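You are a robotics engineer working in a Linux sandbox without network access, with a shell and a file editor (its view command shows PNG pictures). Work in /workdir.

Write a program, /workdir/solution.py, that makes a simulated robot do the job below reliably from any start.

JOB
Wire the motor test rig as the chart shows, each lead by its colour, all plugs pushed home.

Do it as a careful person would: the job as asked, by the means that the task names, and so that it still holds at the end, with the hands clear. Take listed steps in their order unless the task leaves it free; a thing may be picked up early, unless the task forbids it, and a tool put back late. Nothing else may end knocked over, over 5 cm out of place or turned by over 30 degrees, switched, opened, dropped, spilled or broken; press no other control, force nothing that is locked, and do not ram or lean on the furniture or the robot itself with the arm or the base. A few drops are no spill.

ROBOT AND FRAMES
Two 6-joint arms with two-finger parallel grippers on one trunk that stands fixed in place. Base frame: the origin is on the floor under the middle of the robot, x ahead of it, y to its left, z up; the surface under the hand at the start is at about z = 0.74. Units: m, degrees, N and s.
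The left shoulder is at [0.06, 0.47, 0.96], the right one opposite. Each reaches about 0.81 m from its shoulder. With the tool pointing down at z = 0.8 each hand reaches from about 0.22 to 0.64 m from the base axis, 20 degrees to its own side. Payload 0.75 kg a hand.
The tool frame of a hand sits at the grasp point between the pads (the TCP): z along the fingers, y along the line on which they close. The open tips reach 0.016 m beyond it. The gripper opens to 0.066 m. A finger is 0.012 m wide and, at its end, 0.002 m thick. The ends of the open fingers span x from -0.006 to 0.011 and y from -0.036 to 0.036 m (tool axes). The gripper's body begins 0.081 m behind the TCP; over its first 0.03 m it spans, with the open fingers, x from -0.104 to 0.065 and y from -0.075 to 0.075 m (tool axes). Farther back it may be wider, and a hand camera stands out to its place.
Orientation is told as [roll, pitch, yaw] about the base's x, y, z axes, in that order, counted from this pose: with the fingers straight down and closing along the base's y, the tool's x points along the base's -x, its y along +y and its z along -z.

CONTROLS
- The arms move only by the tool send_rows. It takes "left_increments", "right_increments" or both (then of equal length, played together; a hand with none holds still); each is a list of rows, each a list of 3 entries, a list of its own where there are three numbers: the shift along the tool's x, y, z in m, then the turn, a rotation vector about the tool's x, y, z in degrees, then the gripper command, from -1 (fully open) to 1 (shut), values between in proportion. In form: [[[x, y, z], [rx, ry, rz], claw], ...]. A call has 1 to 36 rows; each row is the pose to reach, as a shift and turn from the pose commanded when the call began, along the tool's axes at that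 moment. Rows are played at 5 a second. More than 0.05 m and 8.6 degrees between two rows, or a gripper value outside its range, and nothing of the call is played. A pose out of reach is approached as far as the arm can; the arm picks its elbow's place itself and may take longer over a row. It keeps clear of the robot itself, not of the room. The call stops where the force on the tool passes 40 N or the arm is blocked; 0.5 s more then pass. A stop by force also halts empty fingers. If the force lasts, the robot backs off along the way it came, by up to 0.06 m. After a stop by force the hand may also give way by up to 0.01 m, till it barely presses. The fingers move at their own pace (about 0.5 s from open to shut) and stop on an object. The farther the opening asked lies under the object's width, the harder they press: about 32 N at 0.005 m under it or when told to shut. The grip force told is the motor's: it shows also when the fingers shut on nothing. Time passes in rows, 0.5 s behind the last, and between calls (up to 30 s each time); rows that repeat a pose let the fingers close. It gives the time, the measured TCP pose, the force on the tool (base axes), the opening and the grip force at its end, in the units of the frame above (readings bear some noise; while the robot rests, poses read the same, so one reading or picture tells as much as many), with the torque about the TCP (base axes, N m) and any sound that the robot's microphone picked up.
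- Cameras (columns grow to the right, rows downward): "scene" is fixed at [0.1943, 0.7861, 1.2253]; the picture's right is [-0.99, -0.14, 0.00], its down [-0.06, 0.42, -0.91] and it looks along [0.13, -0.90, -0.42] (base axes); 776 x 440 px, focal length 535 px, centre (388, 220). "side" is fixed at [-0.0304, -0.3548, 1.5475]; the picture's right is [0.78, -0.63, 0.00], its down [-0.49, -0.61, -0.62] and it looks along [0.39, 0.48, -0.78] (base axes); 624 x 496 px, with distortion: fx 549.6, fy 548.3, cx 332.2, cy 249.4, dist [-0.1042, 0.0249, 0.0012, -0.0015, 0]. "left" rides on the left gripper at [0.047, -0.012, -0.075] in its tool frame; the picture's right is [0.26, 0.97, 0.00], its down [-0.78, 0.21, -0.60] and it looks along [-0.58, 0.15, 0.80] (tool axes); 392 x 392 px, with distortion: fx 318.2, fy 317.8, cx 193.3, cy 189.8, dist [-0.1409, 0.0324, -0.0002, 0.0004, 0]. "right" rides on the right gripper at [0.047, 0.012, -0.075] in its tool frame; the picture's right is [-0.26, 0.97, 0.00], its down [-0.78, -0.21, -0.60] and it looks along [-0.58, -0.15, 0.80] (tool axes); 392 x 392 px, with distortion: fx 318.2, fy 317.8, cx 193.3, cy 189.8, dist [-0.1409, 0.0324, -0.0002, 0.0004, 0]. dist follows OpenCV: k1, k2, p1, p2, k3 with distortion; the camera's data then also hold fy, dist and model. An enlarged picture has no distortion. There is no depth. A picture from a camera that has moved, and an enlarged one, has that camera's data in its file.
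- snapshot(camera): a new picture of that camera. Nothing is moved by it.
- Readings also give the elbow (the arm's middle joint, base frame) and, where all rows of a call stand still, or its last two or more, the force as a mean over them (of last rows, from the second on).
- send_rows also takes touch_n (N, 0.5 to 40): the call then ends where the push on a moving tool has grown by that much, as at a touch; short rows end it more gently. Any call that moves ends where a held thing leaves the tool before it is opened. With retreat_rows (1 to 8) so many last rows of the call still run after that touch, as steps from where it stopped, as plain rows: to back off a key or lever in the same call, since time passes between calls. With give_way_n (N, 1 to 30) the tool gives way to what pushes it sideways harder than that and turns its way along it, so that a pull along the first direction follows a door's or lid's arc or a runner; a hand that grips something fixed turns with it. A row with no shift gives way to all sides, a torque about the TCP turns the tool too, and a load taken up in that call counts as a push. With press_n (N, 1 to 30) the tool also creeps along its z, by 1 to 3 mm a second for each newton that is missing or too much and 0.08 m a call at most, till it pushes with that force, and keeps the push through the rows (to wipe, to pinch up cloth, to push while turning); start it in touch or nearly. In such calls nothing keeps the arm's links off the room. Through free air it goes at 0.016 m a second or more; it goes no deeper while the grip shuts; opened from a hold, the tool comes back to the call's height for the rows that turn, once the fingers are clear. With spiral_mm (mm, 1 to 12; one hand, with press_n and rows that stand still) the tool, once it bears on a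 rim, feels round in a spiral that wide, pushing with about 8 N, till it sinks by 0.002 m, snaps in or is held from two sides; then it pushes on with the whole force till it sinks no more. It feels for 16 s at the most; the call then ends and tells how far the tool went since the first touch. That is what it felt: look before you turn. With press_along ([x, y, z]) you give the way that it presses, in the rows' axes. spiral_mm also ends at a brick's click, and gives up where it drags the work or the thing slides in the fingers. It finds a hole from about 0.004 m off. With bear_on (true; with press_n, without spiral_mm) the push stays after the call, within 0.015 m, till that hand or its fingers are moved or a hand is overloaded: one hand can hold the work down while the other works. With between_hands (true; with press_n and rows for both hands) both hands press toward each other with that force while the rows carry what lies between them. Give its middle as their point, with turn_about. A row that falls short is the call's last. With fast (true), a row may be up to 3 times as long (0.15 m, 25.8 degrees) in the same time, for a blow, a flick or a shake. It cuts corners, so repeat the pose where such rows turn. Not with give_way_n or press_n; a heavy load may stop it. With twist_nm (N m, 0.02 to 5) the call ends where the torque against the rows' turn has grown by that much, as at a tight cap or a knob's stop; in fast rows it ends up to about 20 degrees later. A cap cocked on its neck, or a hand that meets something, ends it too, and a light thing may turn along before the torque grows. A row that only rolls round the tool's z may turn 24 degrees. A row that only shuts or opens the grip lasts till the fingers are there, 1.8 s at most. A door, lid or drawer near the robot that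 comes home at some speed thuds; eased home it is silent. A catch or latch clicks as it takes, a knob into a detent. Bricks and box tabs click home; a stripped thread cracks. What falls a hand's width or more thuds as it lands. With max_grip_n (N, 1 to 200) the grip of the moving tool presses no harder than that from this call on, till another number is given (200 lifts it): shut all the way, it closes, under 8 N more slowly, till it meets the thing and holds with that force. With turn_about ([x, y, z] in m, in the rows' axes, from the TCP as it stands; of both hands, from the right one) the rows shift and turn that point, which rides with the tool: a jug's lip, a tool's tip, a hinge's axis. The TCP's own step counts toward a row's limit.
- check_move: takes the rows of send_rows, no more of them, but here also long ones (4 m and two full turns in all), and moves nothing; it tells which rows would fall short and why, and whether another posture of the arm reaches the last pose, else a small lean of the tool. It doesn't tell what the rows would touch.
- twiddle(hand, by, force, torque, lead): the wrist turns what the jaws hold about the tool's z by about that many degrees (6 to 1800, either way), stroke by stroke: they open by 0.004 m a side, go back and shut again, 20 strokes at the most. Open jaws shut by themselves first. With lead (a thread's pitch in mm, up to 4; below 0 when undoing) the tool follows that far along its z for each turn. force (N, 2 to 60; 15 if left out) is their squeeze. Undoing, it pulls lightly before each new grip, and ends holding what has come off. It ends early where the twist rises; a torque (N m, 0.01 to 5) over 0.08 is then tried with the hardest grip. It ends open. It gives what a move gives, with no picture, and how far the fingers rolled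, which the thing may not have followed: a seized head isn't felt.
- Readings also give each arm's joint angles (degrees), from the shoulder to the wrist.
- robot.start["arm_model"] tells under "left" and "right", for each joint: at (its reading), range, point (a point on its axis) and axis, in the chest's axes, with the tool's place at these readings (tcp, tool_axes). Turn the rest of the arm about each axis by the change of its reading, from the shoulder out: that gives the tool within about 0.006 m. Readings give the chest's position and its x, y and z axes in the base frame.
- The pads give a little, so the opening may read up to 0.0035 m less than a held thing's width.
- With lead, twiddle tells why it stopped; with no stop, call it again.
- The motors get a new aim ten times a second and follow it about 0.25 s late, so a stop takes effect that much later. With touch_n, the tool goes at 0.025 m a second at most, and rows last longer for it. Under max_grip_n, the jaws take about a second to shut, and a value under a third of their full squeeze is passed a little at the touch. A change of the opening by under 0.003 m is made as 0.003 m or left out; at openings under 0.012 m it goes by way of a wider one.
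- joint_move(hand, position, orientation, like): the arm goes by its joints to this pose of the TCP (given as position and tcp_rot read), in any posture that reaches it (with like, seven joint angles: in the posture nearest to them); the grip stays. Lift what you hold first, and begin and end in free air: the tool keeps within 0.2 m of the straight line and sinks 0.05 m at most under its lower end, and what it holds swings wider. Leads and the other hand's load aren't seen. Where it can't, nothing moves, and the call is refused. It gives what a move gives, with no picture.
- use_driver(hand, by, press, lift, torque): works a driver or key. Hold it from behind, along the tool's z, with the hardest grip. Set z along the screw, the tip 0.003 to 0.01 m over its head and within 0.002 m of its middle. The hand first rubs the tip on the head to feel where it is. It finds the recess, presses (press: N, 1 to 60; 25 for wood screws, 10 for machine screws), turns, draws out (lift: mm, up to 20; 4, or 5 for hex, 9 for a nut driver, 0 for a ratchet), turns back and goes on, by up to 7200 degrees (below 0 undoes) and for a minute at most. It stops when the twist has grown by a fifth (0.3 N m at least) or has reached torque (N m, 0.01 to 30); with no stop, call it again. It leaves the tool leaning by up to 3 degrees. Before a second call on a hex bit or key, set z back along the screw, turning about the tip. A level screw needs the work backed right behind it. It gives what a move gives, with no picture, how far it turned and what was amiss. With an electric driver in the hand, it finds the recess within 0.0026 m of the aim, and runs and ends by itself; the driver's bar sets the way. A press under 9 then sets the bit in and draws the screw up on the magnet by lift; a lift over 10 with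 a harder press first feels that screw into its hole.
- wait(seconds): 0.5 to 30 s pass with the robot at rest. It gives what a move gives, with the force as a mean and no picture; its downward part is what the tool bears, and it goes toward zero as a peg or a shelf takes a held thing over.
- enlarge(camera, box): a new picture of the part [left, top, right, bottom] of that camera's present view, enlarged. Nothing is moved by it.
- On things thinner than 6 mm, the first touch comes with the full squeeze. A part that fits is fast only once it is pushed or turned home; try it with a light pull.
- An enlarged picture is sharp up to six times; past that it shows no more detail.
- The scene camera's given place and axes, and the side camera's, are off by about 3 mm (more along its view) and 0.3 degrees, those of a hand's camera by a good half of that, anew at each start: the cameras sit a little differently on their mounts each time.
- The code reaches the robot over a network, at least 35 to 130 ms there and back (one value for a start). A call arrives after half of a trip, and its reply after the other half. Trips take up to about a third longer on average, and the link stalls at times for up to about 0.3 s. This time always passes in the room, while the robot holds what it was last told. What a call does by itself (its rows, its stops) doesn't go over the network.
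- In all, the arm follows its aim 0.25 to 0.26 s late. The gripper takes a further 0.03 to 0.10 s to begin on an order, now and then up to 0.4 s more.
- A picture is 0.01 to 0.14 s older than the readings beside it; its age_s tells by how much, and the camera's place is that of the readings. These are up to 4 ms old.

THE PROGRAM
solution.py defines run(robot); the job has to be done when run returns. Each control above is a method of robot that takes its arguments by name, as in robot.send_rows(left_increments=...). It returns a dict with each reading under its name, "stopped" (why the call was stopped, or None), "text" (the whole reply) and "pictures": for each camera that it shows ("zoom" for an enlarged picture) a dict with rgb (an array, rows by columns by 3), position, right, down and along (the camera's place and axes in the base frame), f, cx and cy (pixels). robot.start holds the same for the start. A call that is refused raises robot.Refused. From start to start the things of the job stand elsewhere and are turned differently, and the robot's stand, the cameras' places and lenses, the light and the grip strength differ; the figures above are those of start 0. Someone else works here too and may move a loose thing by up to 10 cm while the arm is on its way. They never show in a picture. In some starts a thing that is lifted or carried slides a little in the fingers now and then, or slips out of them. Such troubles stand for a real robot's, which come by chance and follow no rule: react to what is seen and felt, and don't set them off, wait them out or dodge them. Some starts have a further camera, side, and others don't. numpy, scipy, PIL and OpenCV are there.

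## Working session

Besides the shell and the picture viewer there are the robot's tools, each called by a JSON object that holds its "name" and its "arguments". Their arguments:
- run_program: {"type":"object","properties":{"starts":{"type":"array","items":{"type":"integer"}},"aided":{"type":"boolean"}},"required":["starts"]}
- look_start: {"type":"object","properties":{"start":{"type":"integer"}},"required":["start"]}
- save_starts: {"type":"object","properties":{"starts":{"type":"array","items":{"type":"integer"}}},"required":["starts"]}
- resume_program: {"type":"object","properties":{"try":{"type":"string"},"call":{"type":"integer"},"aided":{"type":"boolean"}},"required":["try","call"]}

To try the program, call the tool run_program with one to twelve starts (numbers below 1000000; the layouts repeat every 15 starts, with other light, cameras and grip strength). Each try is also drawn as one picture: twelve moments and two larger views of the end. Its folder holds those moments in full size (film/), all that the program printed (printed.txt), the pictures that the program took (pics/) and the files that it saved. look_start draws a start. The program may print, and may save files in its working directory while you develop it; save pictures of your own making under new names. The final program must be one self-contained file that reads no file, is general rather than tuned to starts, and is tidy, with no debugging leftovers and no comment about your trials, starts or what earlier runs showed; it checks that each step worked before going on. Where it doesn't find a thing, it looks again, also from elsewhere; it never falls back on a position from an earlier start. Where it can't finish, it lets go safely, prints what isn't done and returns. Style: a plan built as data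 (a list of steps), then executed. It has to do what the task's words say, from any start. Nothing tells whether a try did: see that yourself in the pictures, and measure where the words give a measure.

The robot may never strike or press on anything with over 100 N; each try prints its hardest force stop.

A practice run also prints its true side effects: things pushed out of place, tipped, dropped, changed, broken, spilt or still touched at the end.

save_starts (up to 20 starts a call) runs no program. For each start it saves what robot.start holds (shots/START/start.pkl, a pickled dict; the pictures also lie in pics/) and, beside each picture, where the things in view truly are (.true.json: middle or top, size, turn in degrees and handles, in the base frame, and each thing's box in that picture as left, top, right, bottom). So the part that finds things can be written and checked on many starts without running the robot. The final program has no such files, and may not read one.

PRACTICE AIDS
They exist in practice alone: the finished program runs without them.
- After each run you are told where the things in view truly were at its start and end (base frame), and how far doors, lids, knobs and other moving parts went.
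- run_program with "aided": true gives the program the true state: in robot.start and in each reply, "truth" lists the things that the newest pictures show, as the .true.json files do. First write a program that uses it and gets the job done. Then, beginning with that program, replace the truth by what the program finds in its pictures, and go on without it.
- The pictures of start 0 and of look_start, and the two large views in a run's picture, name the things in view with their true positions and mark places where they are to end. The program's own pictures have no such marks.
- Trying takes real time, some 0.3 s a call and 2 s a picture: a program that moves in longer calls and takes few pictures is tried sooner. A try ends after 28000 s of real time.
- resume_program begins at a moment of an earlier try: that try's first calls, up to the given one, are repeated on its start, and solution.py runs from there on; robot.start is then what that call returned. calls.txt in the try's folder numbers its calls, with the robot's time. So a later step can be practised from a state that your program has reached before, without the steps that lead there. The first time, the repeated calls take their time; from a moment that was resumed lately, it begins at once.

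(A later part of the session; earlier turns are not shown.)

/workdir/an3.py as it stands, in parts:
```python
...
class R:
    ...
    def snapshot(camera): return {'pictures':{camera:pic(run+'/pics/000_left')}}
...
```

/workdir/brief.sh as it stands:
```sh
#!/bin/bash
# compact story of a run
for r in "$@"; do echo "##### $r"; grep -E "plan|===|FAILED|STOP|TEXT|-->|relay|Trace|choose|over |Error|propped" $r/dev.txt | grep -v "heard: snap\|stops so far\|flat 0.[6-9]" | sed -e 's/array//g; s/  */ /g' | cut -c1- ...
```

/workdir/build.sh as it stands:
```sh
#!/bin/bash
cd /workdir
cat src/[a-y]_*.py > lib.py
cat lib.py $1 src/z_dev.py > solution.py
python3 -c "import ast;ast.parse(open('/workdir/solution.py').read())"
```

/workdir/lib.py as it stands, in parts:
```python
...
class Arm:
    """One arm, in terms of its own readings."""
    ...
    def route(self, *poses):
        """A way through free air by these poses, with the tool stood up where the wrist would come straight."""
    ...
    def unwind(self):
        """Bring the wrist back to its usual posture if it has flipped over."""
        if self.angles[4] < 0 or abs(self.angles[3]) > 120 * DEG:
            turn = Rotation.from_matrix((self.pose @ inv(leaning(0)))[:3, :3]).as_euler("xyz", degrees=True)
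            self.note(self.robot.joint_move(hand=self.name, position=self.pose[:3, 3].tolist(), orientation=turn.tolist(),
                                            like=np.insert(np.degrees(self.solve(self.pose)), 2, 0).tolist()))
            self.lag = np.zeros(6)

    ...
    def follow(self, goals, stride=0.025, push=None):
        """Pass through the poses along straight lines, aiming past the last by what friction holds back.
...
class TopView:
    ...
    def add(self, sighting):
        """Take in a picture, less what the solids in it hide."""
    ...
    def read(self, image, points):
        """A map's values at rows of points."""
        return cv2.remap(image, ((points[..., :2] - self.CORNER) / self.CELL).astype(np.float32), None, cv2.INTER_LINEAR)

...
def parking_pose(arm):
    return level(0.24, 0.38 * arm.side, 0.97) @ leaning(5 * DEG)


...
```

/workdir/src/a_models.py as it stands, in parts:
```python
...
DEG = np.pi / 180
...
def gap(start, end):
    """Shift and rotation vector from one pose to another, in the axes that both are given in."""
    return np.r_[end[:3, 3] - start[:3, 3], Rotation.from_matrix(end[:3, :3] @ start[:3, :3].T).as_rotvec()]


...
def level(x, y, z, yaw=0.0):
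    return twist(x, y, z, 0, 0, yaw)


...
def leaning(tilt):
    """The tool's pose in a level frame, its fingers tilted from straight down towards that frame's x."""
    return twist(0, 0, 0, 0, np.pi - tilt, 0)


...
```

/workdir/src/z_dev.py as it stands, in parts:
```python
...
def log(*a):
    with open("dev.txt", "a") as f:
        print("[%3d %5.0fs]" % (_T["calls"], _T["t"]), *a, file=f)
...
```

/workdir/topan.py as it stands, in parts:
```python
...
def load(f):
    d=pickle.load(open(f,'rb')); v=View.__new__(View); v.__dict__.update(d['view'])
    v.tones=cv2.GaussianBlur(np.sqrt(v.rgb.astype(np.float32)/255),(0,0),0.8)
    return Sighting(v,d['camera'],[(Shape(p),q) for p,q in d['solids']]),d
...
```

```bash
cd /workdir && python3 - <<'E'
import pickle
D=pickle.load(open('runs/017_start11/log.pkl','rb'))['start']
m={k:D[k] for k in ('arm_model','chest position','chest axes')}
import json,numpy as np
m=json.loads(json.dumps(m,default=lambda a:np.asarray(a).tolist()))
open('/tmp/probe.py','w').write('''
def run(robot):
    robot.start.update(%r)
    robot.start["pictures"]["right"]=robot.snapshot(camera="right")["pictures"]["right"]
    arm=Arm(robot,"right"); print(np.round(arm.angles/DEG))
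    arm.follow(arm.route(arm.pose, parking_pose(arm)),0.035); print(np.round(arm.angles/DEG), gap(arm.pose,parking_pose(arm)).round(3))
    arm.unwind(); print(np.round(arm.angles/DEG), gap(arm.pose,parking_pose(arm)).round(3))
    g=level(.33,-.2,.9)@leaning(0); arm.follow(arm.route(arm.pose,g),0.035); print(np.round(arm.angles/DEG), gap(arm.pose,g).round(3))
'''%m)
E
./build.sh /tmp/probe.py; sed -n 656,657p runs/017_start11/calls.txt | cut -c1-100
```

```text
656 874.4 s send_rows
657 876.5 s send_rows
```

{"name": "resume_program", "arguments": {"try": "runs/017_start11", "call": 656, "aided": true}}

```text
start 11: the program ran to its end; ended at 883 s after 4 calls; force stops 0; side effects: none; picture: runs/018_start11/film.png
truly, at the start (base frame, m): black test lead middle [0.27, 0.046, 0.744]; black banana plug middle [0.373, 0.061, 0.746], turned -92.0 degrees; black banana plug middle [0.355, 0.006, 0.746], turned -96.0 degrees; red test lead middle [0.306, 0.198, 0.743]; red banana plug middle [0.403, 0.218, 0.746], turned -94.0 degrees; red banana plug middle [0.4, 0.166, 0.746], turned -94.0 degrees; yellow test lead middle [0.327, -0.269, 0.743]; yellow banana plug middle [0.419, -0.231, 0.746], turned -83.0 degrees; yellow banana plug middle [0.425, -0.283, 0.746], turned -83.0 degrees; blue test lead middle [0.301, -0.019, 0.743]; blue banana plug middle [0.397, -0.038, 0.746], turned -117.0 degrees; blue banana plug middle [0.375, -0.086, 0.746], turned -118.0 degrees; wiring chart middle [0.66, -0.03, 0.873], turned -91.0 degrees; blue resistor block middle [0.362, -0.548, 0.765], turned -90.0 degrees; transistor block middle [0.432, -0.548, 0.766], turned -90.0 degrees; capacitor block middle [0.362, -0.6, 0.766], turned -90.0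 degrees
truly, at the end (base frame, m): black test lead middle [0.373, 0.064, 0.765]; black banana plug middle [0.45, 0.167, 0.774], turned -90.0 degrees; black banana plug middle [0.45, -0.036, 0.774], turned -90.0 degrees; red test lead middle [0.36, 0.071, 0.758]; red banana plug middle [0.45, 0.123, 0.774], turned -90.0 degrees; red banana plug middle [0.45, 0.006, 0.774], turned -90.0 degrees; yellow test lead middle [0.365, -0.163, 0.758]; yellow banana plug middle [0.45, -0.084, 0.774], turned -90.0 degrees; yellow banana plug middle [0.45, -0.243, 0.774], turned -90.0 degrees; blue test lead middle [0.349, -0.289, 0.755]; blue banana plug middle [0.45, -0.287, 0.774], turned -90.0 degrees; blue banana plug middle [0.329, -0.192, 0.752], turned 8.0 degrees; wiring chart middle [0.66, -0.03, 0.873], turned -91.0 degrees; blue resistor block middle [0.362, -0.548, 0.765], turned -90.0 degrees; transistor block middle [0.432, -0.548, 0.766], turned -90.0 degrees; capacitor block middle [0.362, -0.6, 0.766], turned -90.0 degrees
[  50.    7.  113.  175.  -63. -141.]
[  32.  -31.  136.  175.  -70. -146.] [ 0.001 -0.004 -0.001  0.019  0.024  0.014]
[ 32. -31. 137.  -5.  70.  34.] [ 0.006 -0.002  0.006  0.031  0.003  0.006]
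[ 45.  12. 106.  -0.  62.  45.] [-0.003  0.    -0.001  0.005 -0.     0.01 ]
```

```bash
cd /workdir && ./build.sh /dev/null; cat > undef.py <<'E'
import ast,sys,builtins,re
src=open(sys.argv[1]).read(); t=ast.parse(src)
bound=set(dir(builtins)); used={}
for n in ast.walk(t):
    if isinstance(n,(ast.FunctionDef,ast.ClassDef)): bound.add(n.name)
    elif isinstance(n,ast.arg): bound.add(n.arg)
    elif isinstance(n,ast.alias): bound.add(n.asname or n.name)
    elif isinstance(n,ast.ExceptHandler) and n.name: bound.add(n.name)
    elif isinstance(n,ast.Name): bound.add(n.id) if isinstance(n.ctx,ast.Store) else used.setdefault(n.id,n.lineno)
print('undefined',{k:v for k,v in used.items() if k not in bound})
print('once',[b for b in bound-set(dir(builtins)) if len(re.findall(r'\b%s\b'%b,src))==1])
print('attr once',{n.attr for n in ast.walk(t) if isinstance(n,ast.Attribute) and isinstance(n.value,ast.Name) and n.value.id in('self','hand','arm','bench','job','Job','top','approach') and len(re.findall(r'\b%s\b'%n.attr,src))==1})
print('long',[i+1 for i,l in enumerate(src.split('\n')) if len(l)>125])
E
grep -v '# dev$' lib.py > /tmp/f.py; python3 undef.py /tmp/f.py
```

```text
undefined {}
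once ['trouble', 'sure']
attr once set()
long [773, 902, 1112, 1131, 1239]
```

{"name": "run_program", "arguments": {"starts": [1,10,11,13], "aided": true}}

```text
start 1: the program ran to its end; ended at 830 s after 574 calls; force stops 0; side effects: none; picture: runs/019_start1/film.png
truly, at the start (base frame, m): black test lead middle [0.334, 0.25, 0.743]; black banana plug middle [0.432, 0.256, 0.746], turned -101.0 degrees; black banana plug middle [0.422, 0.205, 0.746], turned -101.0 degrees; red test lead middle [0.318, 0.4, 0.743]; red banana plug middle [0.416, 0.386, 0.746], turned -113.0 degrees; red banana plug middle [0.395, 0.338, 0.746], turned -113.0 degrees; yellow test lead middle [0.242, -0.057, 0.743]; yellow banana plug middle [0.317, 0.007, 0.746], turned -65.0 degrees; yellow banana plug middle [0.339, -0.04, 0.746], turned -65.0 degrees; blue test lead middle [0.252, 0.111, 0.743]; blue banana plug middle [0.344, 0.147, 0.746], turned -84.0 degrees; blue banana plug middle [0.349, 0.095, 0.746], turned -84.0 degrees; wiring chart middle [0.645, 0.065, 0.873], turned -89.0 degrees; blue resistor block middle [0.362, -0.348, 0.765], turned -90.0 degrees; transistor block middle [0.432, -0.348, 0.766], turned -90.0 degrees
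truly, at the end (base frame, m): black test lead middle [0.374, 0.265, 0.763]; black banana plug middle [0.45, 0.367, 0.774], turned -90.0 degrees; black banana plug middle [0.45, 0.164, 0.774], turned -90.0 degrees; red test lead middle [0.359, 0.262, 0.759]; red banana plug middle [0.45, 0.323, 0.774], turned -90.0 degrees; red banana plug middle [0.449, 0.206, 0.774], turned -90.0 degrees; yellow test lead middle [0.371, 0.028, 0.758]; yellow banana plug middle [0.45, 0.116, 0.774], turned -90.0 degrees; yellow banana plug middle [0.45, -0.043, 0.774], turned -90.0 degrees; blue test lead middle [0.367, -0.001, 0.758]; blue banana plug middle [0.45, 0.074, 0.774], turned -90.0 degrees; blue banana plug middle [0.45, -0.087, 0.774], turned -90.0 degrees; capacitor block middle [0.362, -0.4, 0.766], turned -90.0 degrees; blue resistor block middle [0.362, -0.348, 0.765], turned -90.0 degrees; lamp block middle [0.362, -0.452, 0.768], turned -90.0 degrees; block holder middle [0.397, -0.4, 0.748], turned -90.0 degrees

start 10: the program ran to its end; ended at 1198 s after 717 calls; force stops 0; side effects: none; picture: runs/019_start10/film.png
truly, at the start (base frame, m): black test lead middle [0.363, -0.048, 0.743]; black banana plug middle [0.422, 0.03, 0.746], turned -52.0 degrees; black banana plug middle [0.454, -0.011, 0.746], turned -52.0 degrees; red test lead middle [0.311, 0.178, 0.743]; red banana plug middle [0.41, 0.175, 0.746], turned -108.0 degrees; red banana plug middle [0.394, 0.125, 0.746], turned -108.0 degrees; yellow test lead middle [0.387, -0.222, 0.744]; yellow banana plug middle [0.485, -0.241, 0.746], turned -114.0 degrees; yellow banana plug middle [0.464, -0.281, 0.746], turned -114.0 degrees; blue test lead middle [0.381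, -0.193, 0.745]; blue banana plug middle [0.435, -0.119, 0.746], turned -61.0 degrees; blue banana plug middle [0.486, -0.164, 0.746], turned -62.0 degrees
truly, at the end (base frame, m): black test lead middle [0.424, 0.115, 0.762]; black banana plug middle [0.5, 0.217, 0.774], turned -90.0 degrees; black banana plug middle [0.5, 0.014, 0.774], turned -90.0 degrees; red test lead middle [0.413, 0.097, 0.759]; red banana plug middle [0.5, 0.173, 0.774], turned -89.0 degrees; red banana plug middle [0.5, 0.056, 0.774], turned -90.0 degrees; yellow test lead middle [0.437, -0.219, 0.764]; yellow banana plug middle [0.501, -0.295, 0.748], turned 176.0 degrees; yellow banana plug middle [0.5, -0.193, 0.774], turned -99.0 degrees; blue test lead middle [0.417, -0.154, 0.758]; blue banana plug middle [0.5, -0.076, 0.774], turned -90.0 degrees; blue banana plug middle [0.5, -0.237, 0.774], turned -90.0 degrees; blue resistor block middle [0.412, -0.498, 0.765], turned -90.0 degrees; capacitor block middle [0.412, -0.55, 0.766], turned -90.0 degrees; transistor block middle [0.482, -0.498, 0.766], turned -90.0 degrees; lamp block middle [0.412, -0.602, 0.768], turned -90.0 degrees
Not done: no yellow plug is home in OUT A.

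start 11: the program ran to its end; ended at 1115 s after 712 calls; force stops 1, the hardest at 46 N; side effects: none; picture: runs/019_start11/film.png
truly, at the start (base frame, m): black test lead middle [0.27, 0.046, 0.744]; black banana plug middle [0.373, 0.061, 0.746], turned -92.0 degrees; black banana plug middle [0.355, 0.006, 0.746], turned -96.0 degrees; red test lead middle [0.306, 0.198, 0.743]; red banana plug middle [0.403, 0.218, 0.746], turned -94.0 degrees; red banana plug middle [0.4, 0.166, 0.746], turned -94.0 degrees; yellow test lead middle [0.327, -0.269, 0.743]; yellow banana plug middle [0.419, -0.231, 0.746], turned -83.0 degrees; yellow banana plug middle [0.425, -0.283, 0.746], turned -83.0 degrees; blue test lead middle [0.301, -0.019, 0.743]; blue banana plug middle [0.397, -0.038, 0.746], turned -117.0 degrees; blue banana plug middle [0.375, -0.086, 0.746], turned -118.0 degrees; wiring chart middle [0.66, -0.03, 0.873], turned -91.0 degrees; blue resistor block middle [0.362, -0.548, 0.765], turned -90.0 degrees; transistor block middle [0.432, -0.548, 0.766], turned -90.0 degrees; capacitor block middle [0.362, -0.6, 0.766], turned -90.0 degrees
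truly, at the end (base frame, m): black test lead middle [0.374, 0.064, 0.762]; black banana plug middle [0.45, 0.167, 0.774], turned -89.0 degrees; black banana plug middle [0.45, -0.036, 0.774], turned -90.0 degrees; red test lead middle [0.36, 0.072, 0.758]; red banana plug middle [0.45, 0.123, 0.774], turned -90.0 degrees; red banana plug middle [0.45, 0.006, 0.774], turned -91.0 degrees; yellow test lead middle [0.405, -0.17, 0.763]; yellow banana plug middle [0.488, -0.173, 0.749], turned -123.0 degrees; yellow banana plug middle [0.45, -0.243, 0.774], turned -90.0 degrees; blue test lead middle [0.366, -0.208, 0.758]; blue banana plug middle [0.45, -0.126, 0.774], turned -91.0 degrees; blue banana plug middle [0.45, -0.287, 0.774], turned -90.0 degrees; blue resistor block middle [0.362, -0.548, 0.765], turned -90.0 degrees; capacitor block middle [0.362, -0.6, 0.766], turned -90.0 degrees; transistor block middle [0.432, -0.548, 0.766], turned -90.0 degrees; block holder middle [0.397, -0.6, 0.748], turned -90.0 degrees
Not done: no yellow plug is home in OUT A.

start 13: the program ran to its end; ended at 1014 s after 639 calls; force stops 2, the hardest at 49 N; side effects: none; picture: runs/019_start13/film.png
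truly, at the start (base frame, m): black test lead middle [0.265, 0.052, 0.744]; black banana plug middle [0.358, 0.017, 0.746], turned -125.0 degrees; black banana plug middle [0.326, -0.025, 0.746], turned -125.0 degrees; red test lead middle [0.267, 0.117, 0.744]; red banana plug middle [0.345, 0.181, 0.746], turned -63.0 degrees; red banana plug middle [0.361, 0.133, 0.746], turned -64.0 degrees; yellow test lead middle [0.318, -0.362, 0.743]; yellow banana plug middle [0.384, -0.288, 0.746], turned -57.0 degrees; yellow banana plug middle [0.412, -0.331, 0.746], turned -57.0 degrees; blue test lead middle [0.333, 0.03, 0.743]; blue banana plug middle [0.428, 0.001, 0.746], turned -123.0 degrees; blue banana plug middle [0.4, -0.042, 0.746], turned -123.0 degrees; wiring chart middle [0.646, -0.089, 0.873], turned -89.0 degrees; blue resistor block middle [0.362, -0.548, 0.765], turned -90.0 degrees
truly, at the end (base frame, m): black test lead middle [0.374, 0.067, 0.764]; black banana plug middle [0.45, 0.167, 0.774], turned -90.0 degrees; black banana plug middle [0.45, -0.036, 0.774], turned -90.0 degrees; red test lead middle [0.36, 0.063, 0.758]; red banana plug middle [0.45, 0.123, 0.774], turned -90.0 degrees; red banana plug middle [0.45, 0.006, 0.774], turned -90.0 degrees; yellow test lead middle [0.364, -0.165, 0.763]; yellow banana plug middle [0.45, -0.084, 0.774], turned -90.0 degrees; yellow banana plug middle [0.449, -0.243, 0.774], turned -91.0 degrees; blue test lead middle [0.364, -0.208, 0.762]; blue banana plug middle [0.45, -0.126, 0.774], turned -90.0 degrees; blue banana plug middle [0.45, -0.287, 0.774], turned -90.0 degrees; blue resistor block middle [0.362, -0.548, 0.765], turned -90.0 degrees; capacitor block middle [0.362, -0.6,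 0.766], turned -90.0 degrees; transistor block middle [0.432, -0.548, 0.766], turned -90.0 degrees; block holder middle [0.397, -0.6, 0.748], turned -90.0 degrees
```

```bash
cd /workdir; cp solution.py v/solution_019.py; sed -i "s/s\/array\/\/g; s\/  \*\/ \/g/s\/array\/\/g; s\/  *\/ \/g; s\/\\\\.0\\\\([],]\\\\)\/\\\\1\/g; s\/ along\/\/; s\/ tilt\/\/; s\/choose \/\//" brief.sh; cat brief.sh | tail -1; ./brief.sh runs/019_start10 | head -60; ./brief.sh runs/019_start11 | awk 'NR>12' | head -50
```

```text
for r in "$@"; do echo "##### $r"; grep -E "plan|===|FAILED|STOP|TEXT|-->|relay|Trace|choose|over |Error|propped" $r/dev.txt | grep -v "heard: snap\|stops so far\|flat 0.[6-9]" | sed -e 's/array//g; s/  */ /g; s/\.0\([],]\)/\1/g; s/ along//; s/ tilt//; s/choose //' | cut -c1-120 | uniq; done
##### runs/019_start10
[ 37 52s] over {('yellow', 'blue'): 2, ('blue', 'yellow'): 4}
[ 37 52s] plan ('red', 'black', 'blue', 'yellow')
[ 37 52s] === connect red ['+12 V', 'IN +']
[ 43 68s] [-104.8 186.2] -17 ('5.1 r1.3 left 20 -3', [0, 0], [-0, 0])
[ 43 68s] [-121.1 136.8] -16 ('3.4 r0.0 left 25 -3', [-30, 0], [-66, 0])
[ 43 68s] --> IN +
[ 75 112s] === connect red ['+12 V']
[ 81 121s] [-127.9 182. ] 63 ('7.8 r0.0 left 30 -3', [0, 0], [-24, 0])
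[ 81 121s] --> +12 V
[110 163s] === connect black ['0 V', 'IN -']
[117 178s] [-93. 38.7] 38 ('-1.0 r0.0 left 25 -3', [0, 0], [-12, 0])
[117 178s] [-60.8 -2.3] 38 ('-2.0 r0.0 right 35 -3', [0, 0], [-7.2, 5.7])
[117 178s] --> 0 V
[149 224s] === connect black ['IN -']
[156 238s] [-92.7 44.7] -44 ('-2.5 r0.6 left 25 2', [0, 0], [0, -0])
[156 238s] --> IN -
[166 252s] flat 0.45 propped 0.45 [ 0.5 -2. -0.8] mm [-0.1 0.7 -1.5] deg
[166 252s] FAILED connect ['black'] the black plug is not where it was seen
[169 261s] === connect black ['IN -']
[176 275s] [-92.5 46.9] -65 ('-3.1 r0.0 left 30 -8', [-60, 0], [-96, 0])
[176 275s] --> IN -
[211 334s] === connect blue ['OUT B', 'M 2']
[218 347s] [ -79.7 -111.5] 28 ('8.5 r0.0 right 25 -3', [0, 0], [0, 0])
[218 347s] [ -29.2 -156. ] 28 ('6.4 r0.0 right 25 -3', [-15, 0], [-39.3, 13])
[218 347s] --> M 2
[250 387s] === connect blue ['OUT B']
[252 391s] [ -79. -112.3] 35 ('7.0 r0.0 right 20 -3', [0, 0], [-0, 0])
[252 391s] --> OUT B
[311 466s] === connect yellow ['OUT A', 'M 1']
[317 476s] [ -29.9 -245.9] -26 None
[317 476s] [ -59.2 -278.9] -53 ('7.7 r0.0 right 30 -3', [0, 0], [-24, 0])
[317 476s] --> M 1
[346 516s] === connect yellow ['OUT A']
[352 525s] [ -48.6 -239.4] -52 ('-12.9 r5.1 right 30 -8', [-60, 16], [-110, 16])
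[352 525s] --> OUT A
[358 536s] flat 0.48 propped 0.59 [-1.2 -1. 3.8] mm [-17.3 -0.9 -3.6] deg
[358 536s] FAILED connect ['yellow'] the yellow plug is not where it was seen
[361 546s] === connect yellow ['OUT A']
[367 555s] [ -23.4 -258.4] -33 None
[367 555s] drag [ -23.4 -258.4] -33 ('-14.4 r0.0 right 30 -35', [-45, 0], [-36, -36])
[379 572s] FAILED connect ['yellow'] the yellow plug is not where it was seen
[383 583s] === connect yellow ['OUT A']
[389 592s] [ -9.4 -284.9] -46 None
[389 592s] drag [ -9.4 -284.9] -46 None
[389 592s] FAILED connect ['yellow'] the yellow plug lies where no hand can take it
[423 631s] === connect yellow ['OUT A']
[430 644s] [ -9.8 -284.3] -46 None
[430 644s] drag [ -9.8 -284.3] -46 None
[430 644s] FAILED connect ['yellow'] the yellow plug lies where no hand can take it
[431 647s] === connect yellow ['OUT A']
[437 655s] [ -9.6 -284.6] -46 None
[437 655s] drag [ -9.6 -284.6] -46 None
[437 655s] FAILED connect ['yellow'] the yellow plug lies where no hand can take it
[438 659s] === connect yellow ['OUT A']
[444 670s] [ -10.4 -285.1] 140 None
[444 670s] drag [ -10.4 -285.1] 140 ('-21.2 r2.5 right 30 -35', [-15, 0], [36, 48])
[448 684s] flat 0.58 propped 0.68 [3.2 0.2 2.5] mm [-0. -6.7 -2.4] deg
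[452 691s] flat 0.45 propped 0.75 [-1.3 0.5 0.8] mm [ 7.9 -7.4 0.2] deg
[457 700s] FAILED connect ['yellow'] the fingers closed on nothing
[124 175s] [-110.9 65.2] -7 ('-31.7 r40.0 right 30 -3', [0, 0], [-0, 0])
[124 175s] --> 0 V
[156 218s] === connect black ['IN -']
[163 232s] [-80.7 50.2] -49 ('-3.6 r0.3 left 30 -3', [-45, -8], [-45, -8])
[163 232s] --> IN -
[197 285s] === connect yellow ['OUT A', 'M 1']
[204 297s] [ -45.3 -171.6] 7 ('7.5 r0.0 right 25 -3', [0, 0], [-24.5, 3.1])
[204 297s] [ -39.7 -223.5] 6 ('4.8 r0.0 right 15 -3', [0, 0], [-30.1, 3.2])
[204 297s] --> OUT A
[233 337s] === connect yellow ['M 1']
[235 340s] [ -62.2 -189.7] -49 ('8.8 r0.0 right 30 -3', [0, 0], [-5.1, -5.8])
[235 340s] --> M 1
[266 381s] === connect blue ['OUT B', 'M 2']
[272 392s] [-68.5 22.9] -28 ('1.1 r0.0 right 30 -3', [-45, 0], [-69, 0])
[272 392s] [-88. -25.1] -30 ('4.9 r0.0 right 25 -3', [0, 0], [-36, 0])
[272 392s] --> M 2
[304 434s] === connect blue ['OUT B']
[310 442s] [-121.3 -46.6] 60 ('-3.1 r2.6 right 20 -3', [-80, 0], [-104, 0])
[310 442s] --> OUT B
[323 468s] STOP stopped in row 12 (right hand): the force on the tool passed its limit at 46 N (the readings are from af
[323 468s] FAILED connect ['blue'] the right arm was stopped
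[327 477s] === connect blue ['OUT B']
[333 486s] [-129.9 -72.9] 69 ('-6.1 r0.0 right 20 -3', [-80, 0], [-104, 0])
[333 486s] --> OUT B
[346 508s] TEXT ['heard: pop']
[400 571s] === connect yellow ['OUT A']
[407 584s] [ 27.2 -111.3] -31 None
[407 584s] drag [ 27.2 -111.3] -31 None
[407 584s] FAILED connect ['yellow'] the yellow plug lies where no hand can take it
[408 587s] === connect yellow ['OUT A']
[414 596s] [ 26.4 -111.2] -31 None
[414 596s] drag [ 26.4 -111.2] -31 None
[414 596s] FAILED connect ['yellow'] the yellow plug lies where no hand can take it
[415 600s] === connect yellow ['OUT A']
[421 609s] [ 27.5 -111.3] -31 None
[421 609s] drag [ 27.5 -111.3] -31 None
[421 609s] FAILED connect ['yellow'] the yellow plug lies where no hand can take it
[422 613s] === connect yellow ['OUT A']
[428 622s] [ 24. -111.] 145 None
[428 622s] drag [ 24. -111.] 145 None
[428 622s] FAILED connect ['yellow'] the yellow plug lies where no hand can take it
[429 626s] === connect yellow ['OUT A']
[439 644s] [ 26.1 -110.7] -32 None
[439 644s] drag [ 26.1 -110.7] -32 None
[439 644s] FAILED connect ['yellow'] the yellow plug lies where no hand can take it
[440 647s] === connect yellow ['OUT A']
[452 672s] [ 26.3 -110.8] -32 None
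[452 672s] drag [ 26.3 -110.8] -32 None
[452 672s] FAILED connect ['yellow'] the yellow plug lies where no hand can take it
[486 709s] === connect yellow ['OUT A']
```

```bash
cd /workdir && ls && wc -l src/*.py && cat build.sh brief.sh
```

```text
an1.py
an2.py
an3.py
an4.py
an5.py
an6.py
ba.py
ba2.py
base_x.py
biasan.py
brief.sh
build.sh
dettest.py
ease.py
ease2.py
fing.py
fr.py
geo.py
grid.py
kin.py
kin2.py
lagan.py
lay.py
lay2.py
lib.py
mont.py
pics
pressan.py
probe_an.py
probe_body.py
rows.pkl
runs
shots
solution.py
src
start0
survtest.py
t1.py
t10.py
t11.py
t2.py
t3.py
t4.py
t5.py
t6.py
t7.py
t8.py
t9.py
topan.py
toprgb.py
tr.py
trow.py
undef.py
v
vis0.py
  152 src/a_models.py
  210 src/b_vision.py
  158 src/c_arm.py
  106 src/d_bench.py
  171 src/e_topview.py
  258 src/f_hand.py
  364 src/g_job.py
   73 src/z_dev.py
 1492 total
#!/bin/bash
cd /workdir
cat src/[a-y]_*.py > lib.py
cat lib.py $1 src/z_dev.py > solution.py
python3 -c "import ast;ast.parse(open('/workdir/solution.py').read())"
#!/bin/bash
# compact story of a run
for r in "$@"; do echo "##### $r"; grep -E "plan|===|FAILED|STOP|TEXT|-->|relay|Trace|choose|over |Error|propped" $r/dev.txt | grep -v "heard: snap\|stops so far\|flat 0.[6-9]" | sed -e 's/array//g; s/  */ /g; s/\.0\([],]\)/\1/g; s/ along//; s/ tilt//; s/choose //' | cut -c1-120 | uniq; done
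```

```bash
cd /workdir && cat src/g_job.py
```

```text
# ---------------------------------------------------------------- choosing how to take a plug

Choice = namedtuple("Choice", "merit risk hand way")
Attempt = namedtuple("Attempt", "plug way")

TILTS = (30, 25, 35, 20, 40, 15, 10)        # degrees; what a plug can be pushed home with
ON_BODY, ON_CORD = (-0.003, -0.008, 0.002), (-0.02, -0.035)
LANDINGS = np.array([(-x, y) for x in (0, 0.015, 0.03, 0.045, 0.06, 0.08) for y in (0, -0.008, 0.008, -0.016, 0.016)
                     if abs(y) <= max(0, (x - 0.028) / 2)])
DRAGS = np.array([point[:2] for point in lattice((-0.06, -0.06, 0), (0.06, 0.06, 0), 0.012) if 0.02 < norm(point) < 0.065])
FRONT_COLUMN = lattice((0.0, -0.008, 0.008), (PLUG_TIP + 0.003, 0.008, 0.032), 0.004)
SURROUNDINGS = lattice((-0.03, -0.016, 0.004), (PLUG_TIP, 0.016, 0.032), 0.004)
LEAST_EASE = -3 * DEG


class Approach:
    """Weighs the ways to take one plug so that no other lead gets between the fingers or onto the plug."""

    def __init__(self, hands, top, colour, plug, attempts):
        self.hands, self.bench, self.top, self.colour, self.plug = hands, hands[0].bench, top, colour, plug
        self.failed = [way for place, way in attempts if norm(gap(place, plug)[:3]) < 0.02]

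    def risks(self, points, shifts):
        """What it costs that cords may run through these points of the plug's frame, shifted by each (x, y)."""
        moved = points + np.c_[shifts, np.zeros(len(shifts))][:, None]
        return 25 * np.maximum(self.top.risk(self.colour, carried(self.plug, moved)) - 0.2, 0)

    def is_open(self):
        """Whether the plug can plainly be taken and lifted where it lies."""
        return self.risks(SURROUNDINGS, [(0, 0)])[0] < 3

    def grips(self, tilts, places):
        """The grips for which there is room, with their costs."""
        for tilt, along in product(tilts, places):
            grip = grip_pose(tilt * DEG, along)
            room = min(self.bench.room(drawn_back(self.plug @ grip, back), OPENING) for back in (0, 0.02, 0.04, HOVER))
            clutter = sum(self.top.share(CHART, self.plug, along - 0.006, along + 0.006, side * 0.01, side * 0.015)
                          for side in (-1, 1))
            if room > 0.001:
                yield (10 * clutter + 500 * abs(along + 0.003) + 0.3 * abs(tilt - 30) + max(0, 5 - 1000 * room)
                       + 2 * sum(np.allclose(grip, way.grip) for way in self.failed)), grip

    def cheapest(self, hand, grip, shifts, risks, costs, rises=(0,)):
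        """The best of the shifts at which the hand can stand, its risk and its other cost."""
        for k in (risks + costs).argsort():
            tools = [level(0, 0, rise) @ self.plug @ level(*shifts[k], 0) @ grip for rise in rises]
            if (hand.ease(*tools, drawn_back(tools[0], HOVER)) > LEAST_EASE
                    and min(self.bench.room(tool, OPENING) for tool in tools) > 0.001):
                return shifts[k], risks[k], costs[k]
        return shifts[0], 0, np.inf

    def landing(self, hand, grip, harmless):
        """Where to come down; cords that are so near the plug's axis do no harm."""
        rise = np.arange(0.004, 0.037, 0.004)[:, None] * grip[:3, 2] / grip[2, 2]
        section = lattice((-0.009, -0.016, 0), (0.009, 0.016, 0), 0.003)
        shaft = section[np.abs(section[:, 1]) >= harmless, None] + carried(grip, FINGER_TIP) + rise
        astride = np.array([self.top.share([self.colour], self.plug, x - 0.008, x + 0.004, y - 0.007, y + 0.007)
                            for x, y in LANDINGS])
        risks = self.risks(shaft.reshape(-1, 3), LANDINGS) + 9 * ramp(astride, 0.15, 0.04) * (LANDINGS[:, 0] < -0.035)
        repeats = sum((LANDINGS == way.landing).all(1) for way in self.failed)
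        return self.cheapest(hand, grip, LANDINGS, risks, np.abs(LANDINGS) @ (50, 100) + 4 * repeats)

    def leaving(self, hand, grip, landing):
        """Where to lift the plug."""
        exits = carried(self.plug, np.array([(landing[0] - extra, landing[1], 0) for extra in (0, 0.012, 0.024, 0.036, 0.05)]))
        exits[:, 0] = np.minimum(exits[:, 0], BEHIND)
        exits = carried(inv(self.plug), exits)[:, :2]
        return self.cheapest(hand, grip, exits, self.risks(FRONT_COLUMN, exits), np.arange(len(exits)), (0, 0.04))

    def clearing(self, hand, grip):
        """Where to drag the plug so that it lies free: not far, and neither near the boxes nor near the robot."""
        x = carried(self.plug, np.c_[DRAGS, np.zeros(len(DRAGS))])[:, 0]
        costs = 60 * norm(DRAGS, axis=1) + 400 * np.maximum(x - BEHIND, 0) + 200 * np.maximum(-0.14 - x, 0)
        return self.cheapest(hand, grip, DRAGS, self.risks(SURROUNDINGS, DRAGS), costs)

    def best(self, goals=(), dragging=False):
        """The best hand and way to lift the plug and bring it to the goals, or to drag it clear; or None."""
        best, tilts = None, TILTS if goals else (*TILTS, 0, 45)
        for cost, grip in sorted(self.grips(tilts, ON_BODY + ON_CORD * dragging), key=lambda pair: pair[0]):
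            for hand in self.hands if best is None or 10 - cost > best.merit else ():
                ease = hand.ease(*[pose @ grip for pose in (*goals, self.plug)])
                if ease > LEAST_EASE:
                    landing, risk_in, cost_in = self.landing(hand, grip, 0.009 * dragging)
                    leaving, risk_out, cost_out = self.clearing(hand, grip) if dragging else self.leaving(hand, grip, landing)
                    merit = min(ease / DEG, 10) - cost - cost_in - cost_out - risk_in - risk_out
                    if merit > (best.merit if best else -np.inf):
                        best = Choice(merit, risk_in + risk_out, hand, Way(grip, landing, leaving))
        log("choose", "drag" * dragging, mm(self.plug[:2, 3]), "%.0f" % (yaw_of(self.plug) / DEG), best and ("%.1f r%.1f %s tilt %.0f along %.0f" % (best.merit, best.risk, best.hand.arm.name, np.arcsin(best.way.grip[0, 2]) / DEG, 1e3 * gripped_at(best.way.grip)), mm(best.way.landing).tolist(), mm(best.way.leaving).tolist()))  # dev
        return best


# ---------------------------------------------------------------- the job

STATIONS = (0.27, 0.15, 0.04, -0.04, -0.15, -0.27)      # the y from which the table is scanned
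LEG = 0.125                                             # from the back of a plug to the middle of its lead
SPREAD = 0.13                                           # how far apart a lead's ends lie without dragging each other
RISKY = 8                                               # the risk from which a plug is first dragged clear
COLOUR_FOR = {name: colour for colour, names in CHART.items() for name in names}


def parking_pose(arm):
    return level(0.24, 0.38 * arm.side, 0.97) @ leaning(5 * DEG)


class Job:
    """The steps that a plan is made of."""

    def __init__(self, robot):
        self.robot, self.arms = robot, [Arm(robot, "left"), Arm(robot, "right")]
        self.bench, self.hands, self.busy = None, [], None
        self.last_seen, self.crossings, self.home = {}, set(), set()
        self.attempts = {colour: [] for colour in CHART}

    def use(self, hand):
        """Park the hand that has been at work, unless it is this one."""
        if self.busy not in (None, hand):
            arm = self.busy.arm
            arm.follow(arm.route(arm.pose, self.bench.rig @ raised(self.busy.pose, 0.14), parking_pose(arm)), 0.035)
            arm.unwind()
        self.busy = hand
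        return hand

    def visit(self, goals, opening):
        """Bring a hand to the first of the poses that either can reach with ease; returns that hand."""
        goal, hand = max(product(goals, sorted(self.hands, key=lambda hand: hand is not self.busy)),
                         key=lambda pair: min(pair[1].ease(pair[0]), 3 * DEG))
        self.use(hand).travel(goal, opening)
        return hand

    def park(self):
        self.use(None)

    def find_rig(self):
        """Find the row of boxes roughly: by the fixed cameras, or else by the hands' cameras from above."""
        for arm in self.arms:
            arm.follow([parking_pose(arm)], 0.04)
            arm.find_mount()
        fixed = [name for name in ("scene", "side") if name in self.robot.start["pictures"]]
        row, agreement = find_row([View(reply["pictures"][name]) for name in fixed
                                   for reply in (self.robot.start, self.robot.snapshot(camera=name))])
        log("row", row, agreement, [arm.mount_found for arm in self.arms])  # dev
        if agreement < 0.3:
            views = []
            for arm in self.arms:
                arm.follow([level(0.33, 0.1 * arm.side, 1.0) @ leaning(5 * DEG)], 0.04)
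                views.append(arm.look())
                arm.follow([parking_pose(arm)], 0.04)
            row, agreement = find_row(views)
            log("row", row, agreement)  # dev
        if agreement < 0.3:
            raise Failed("the rig is not to be seen")
        self.bench = Bench(self.arms, row)
        self.hands = [Hand(arm, self.bench) for arm in self.arms]
        _T["bench"] = self.bench  # dev

    def calibrate(self, side):
        """Let a hand look at the boxes from several places, to learn the errors of its arm's readings."""
        hand, own, good = self.use(self.hands[side < 0]), 1 - side, 0
        for index, back, y, z, tilt, yaw in ((own, 0.14, 0, 0.13, 25, 0), (own, 0.09, -0.02, 0.07, 30, 0),
                                             (1, 0.15, 0.09, 0.12, 30, -10), (1, 0.11, 0.04, 0.07, 33, 0)):
            goal = self.bench.box(index) @ level(-back, y * side, z, yaw * side * DEG) @ leaning(tilt * DEG)
            while hand.ease(goal) < 0 and goal[1, 3] * side < 0.2 and index == 1:
                goal = level(0, 0.02 * side, 0) @ goal
            hand.fly(goal)
            if not hand.arm.mount_found:
                hand.arm.find_mount()
            hand.look(tries=12, needed=0.62 if good else 0.75)
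            good += hand.sighted
        if good < 2:
            raise Failed("the %s hand does not see the boxes" % hand.arm.name)

    def scan(self, top, y, x=-0.17):
        goals = [level(x - 0.012 * k, np.clip(y, -0.33, 0.33), 0.17) @ leaning((3 * k - 10) * DEG) for k in range(7)]
        top.add(self.visit(goals, WIDEST).look())
        save_top(top)  # dev

    def survey(self):
        top = TopView()
        for y in STATIONS[::-1]:
            self.scan(top, y)
        self.last_seen = {colour: [pose for pose, score in top.plugs(colour, 2) if score > 0.5] for colour in CHART}
        self.crossings = top.crossings()

    def wiring_order(self):
        """The leads in an order in which none drags one that lies on it, and finished ones cover few loose plugs."""
        ys = {colour: [self.bench.socket(name)[1, 3] for name in names] for colour, names in CHART.items()}

        def cover(colour, plug):
            left, right = ys[colour]
            vertex = (-0.05 - np.sqrt(LEG ** 2 - ((left - right) / 2) ** 2), (left + right) / 2)
            corners = np.array([(0, left), (-0.05, left), vertex, (-0.05, right), (0, right)], np.float32)
            inside = cv2.pointPolygonTest(corners, tuple(plug[:2, 3]), True)
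            return ramp(abs(inside), 0.035, 0.01) + 0.3 * (inside > 0)

        def harm(first, later):
            travel = max((abs(plug[1, 3] - np.mean(ys[first])) for plug in self.last_seen[first]), default=0.1)
            return sum(cover(first, plug) for plug in self.last_seen[later]) + 15 * travel * ((later, first) in self.crossings)

        return min(permutations(CHART), key=lambda order: sum(harm(*pair) for pair in combinations(order, 2)))

    def find_loose(self, colour, count):
        """At most so many plugs of a colour that lie on the table, from left to right, and the map that shows them."""
        top, found, doubted = TopView(), [], [attempt.plug for attempt in self.attempts[colour]]
        near = np.mean([pose[1, 3] for pose in self.last_seen[colour] or map(self.bench.socket, CHART[colour])])
        stations = sorted(STATIONS, key=lambda y: abs(y - near))
        places = [(near, -0.17)] + [(y, x) for ys in (stations[:3], stations[3:]) for x in (-0.17, -0.24) for y in ys]
        for k, place in enumerate(places):
            self.scan(top, *place)
            found = top.plugs(colour, count, doubted)
            if sum(score > (0.78 if k < 3 else 0.66) for _, score in found) == count:
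                break
        plugs = sorted([pose for pose, score in found if score > 0.5], key=lambda pose: -pose[1, 3])
        if not plugs:
            raise Failed("no loose %s plug is to be seen" % colour)
        self.last_seen[colour] = plugs
        return plugs, top

    def choose(self, colour, names):
        """Which loose plug to take next, for which socket and how; without a choice if it has to be moved first."""
        plugs, top = self.find_loose(colour, len(names))
        approaches = [Approach(self.hands, top, colour, plug, self.attempts[colour]) for plug in plugs]
        if not all(approach.is_open() for approach in approaches):
            for y, x in ((0.07, -0.19), (-0.06, -0.12)):
                self.scan(top, np.mean([plug[1, 3] for plug in plugs]) + y, x)
        options = []
        for name, approach, twin in zip(names, approaches * 2, (plugs * 2)[len(plugs) - 1::-1] * 2):
            seat = self.bench.seat(name)
            choice = approach.best([seat, seat @ level(-0.05, 0, 0)])
            spread = (seat[1, 3] - twin[1, 3]) * (1 if name == names[0] else -1)
            options.append(((choice.merit if choice else -25) - 50 * max(3 * (SPREAD - spread), spread - SPREAD),
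                            name, approach, choice))
        return max(options, key=lambda option: option[0])[1:]

    def grasp(self, approach, choice):
        self.attempts[approach.colour].append(Attempt(approach.plug, choice.way))
        self.use(choice.hand).grasp(approach.plug, choice.way, approach.colour)

    def drag_clear(self, approach):
        """Draw a plug out from under other leads or away from the boxes."""
        choice = approach.best(dragging=True)
        if not choice:
            self.attempts[approach.colour].append(Attempt(approach.plug, Way(np.eye(4), LANDINGS[0], None)))
            raise Failed("the %s plug lies where no hand can take it" % approach.colour)
        self.grasp(approach, choice)
        choice.hand.drag(choice.way.leaving)

    def bring_within_reach(self, approach, choice, name):
        """Lay a plug on a free spot from which it can be taken straight to its socket."""
        colour, plug, seat = approach.colour, approach.plug, self.bench.seat(name)
        spots = [level(x, y + shift, PLUG_HALF, yaw * DEG) for x in (-0.1, -0.13, -0.16) for shift in (0, -0.025, 0.025)
                 for y in (plug[1, 3], inv(self.bench.rig)[1, 3], seat[1, 3]) for yaw in (0, -45, 45)]
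        spots.sort(key=lambda spot: 3 * approach.top.share(CHART.keys() - {colour}, spot, -0.04, 0.04, -0.03, 0.03)
                   + abs(yaw_of(spot)) / 4 + norm(gap(plug, spot)[:3]))
        grip = grip_pose(20 * DEG)
        for spot in spots:
            if (choice.hand.ease(spot @ choice.way.grip) > 0
                    and max(hand.ease(spot @ grip, seat @ grip) for hand in self.hands) > 3 * DEG):
                log("relay to", mm(spot[:3, 3]), yaw_of(spot) / DEG)  # dev
                self.grasp(approach, choice)
                choice.hand.lift(choice.way)
                choice.hand.carry(raised(spot, 0.04))
                choice.hand.lay_down(spot)
                self.last_seen[colour] = [spot]
                return
        self.drag_clear(approach)

    def connect(self, colour):
        """Put one of a lead's loose plugs into one of its empty sockets."""
        names = [name for name in CHART[colour] if name not in self.bench.filled]
        if not names:
            return
        log("=== connect", colour, names)  # dev
        for _ in range(4):
            name, approach, direct = self.choose(colour, names)
            choice = direct or approach.best()
            if not choice or choice.risk > RISKY + 3 * len(self.attempts[colour]):
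                self.drag_clear(approach)
            elif not direct:
                self.bring_within_reach(approach, choice, name)
            else:
                break
        else:
            raise Failed("the %s plug cannot be brought to %s" % (colour, name))
        log("--> ", name)  # dev
        hand, y, via_y = choice.hand, self.bench.seat(name)[1, 3], None
        self.grasp(approach, choice)
        hand.lift(choice.way)
        twins = [plug[1, 3] for plug in self.last_seen[colour] if plug is not approach.plug]
        if twins and approach.plug[0, 3] < -0.08:
            via_y = max(y, twins[0] + 0.12) if name == names[0] else min(y, twins[0] - 0.12)
            if hand.ease(level(BEHIND, via_y, CARRY_HEIGHT) @ inv(hand.held)) < 0:
                via_y = None
        hand.carry(hand.before(name, 0.026), via_y)
        hand.insert(name)
        self.bench.filled.add(name)
        self.attempts[colour] = []
        self.last_seen[colour] = [level(0, np.clip(twin, y - 0.18, y + 0.18), 0) for twin in twins]
        hand.let_go()

    def inspect(self, name):
        """Look whether a socket's plug is there and home, and push it again if it sticks out."""
        self.home.discard(name)
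        for tilts in ((25, 20, 30), (15, 10, 20), (35, 30, 20)):
            hand = self.visit([drawn_back(self.bench.seat(name) @ grip_pose(tilt * DEG), HOVER) for tilt in tilts], OPENING)
            plug = hand.seated(name)
            if plug is not None:
                break
        else:
            self.bench.filled.discard(name)
            return
        self.bench.filled.add(name)
        if (inv(self.bench.seat(name)) @ plug)[0, 3] < -0.0025:
            hand.push_again(name, plug)
            raise Failed("the plug in %s is not home" % name)
        self.home.add(name)

    def recover(self):
        """Lay down what the working hand holds, and park the hand."""
        hand = self.busy
        with suppress(Failed, self.robot.Refused):
            if hand and hand.held is not None and hand.lifted_from is not None:
                hand.move_plug(level(-0.02, 0, 0) @ hand.pose @ hand.held, stride=0.008)
                hand.carry(raised(hand.lifted_from, 0.04))
                hand.lay_down(hand.lifted_from)
        with suppress(Failed, self.robot.Refused):
            if hand and (hand.held is not None or hand.pose[2, 3] < 0.07):
                hand.let_go()
        with suppress(self.robot.Refused):
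            self.park()


def execute(job, plan, each_needed=False):
    """Run the steps in turn, each up to three times; tells whether it got to the end."""
    for step, *arguments in plan:
        for _ in range(3):
            try:
                step(job, *arguments)
                break
            except (Failed, job.robot.Refused) as trouble:
                log("FAILED", step.__name__, arguments, trouble)  # dev
                job.recover()
        else:
            if each_needed:
                return False
    return True


def run(robot):
    job = Job(robot)
    if execute(job, [(Job.find_rig,), (Job.calibrate, 1), (Job.calibrate, -1), (Job.survey,)], each_needed=True):
        order = job.wiring_order()
        log("plan", order)  # dev
        plan = [(Job.connect, colour) for colour in order for _ in CHART[colour]]
        plan += [(Job.inspect, name) for name in reversed(SOCKETS)]
        for _ in range(4):
            execute(job, plan)
            if job.home == set(SOCKETS):
                break
    execute(job, [(Job.park,)])
    for name in SOCKETS:
        if name not in job.home:
            print("Not done: no %s plug is home in %s." % (COLOUR_FOR[name], name))
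```

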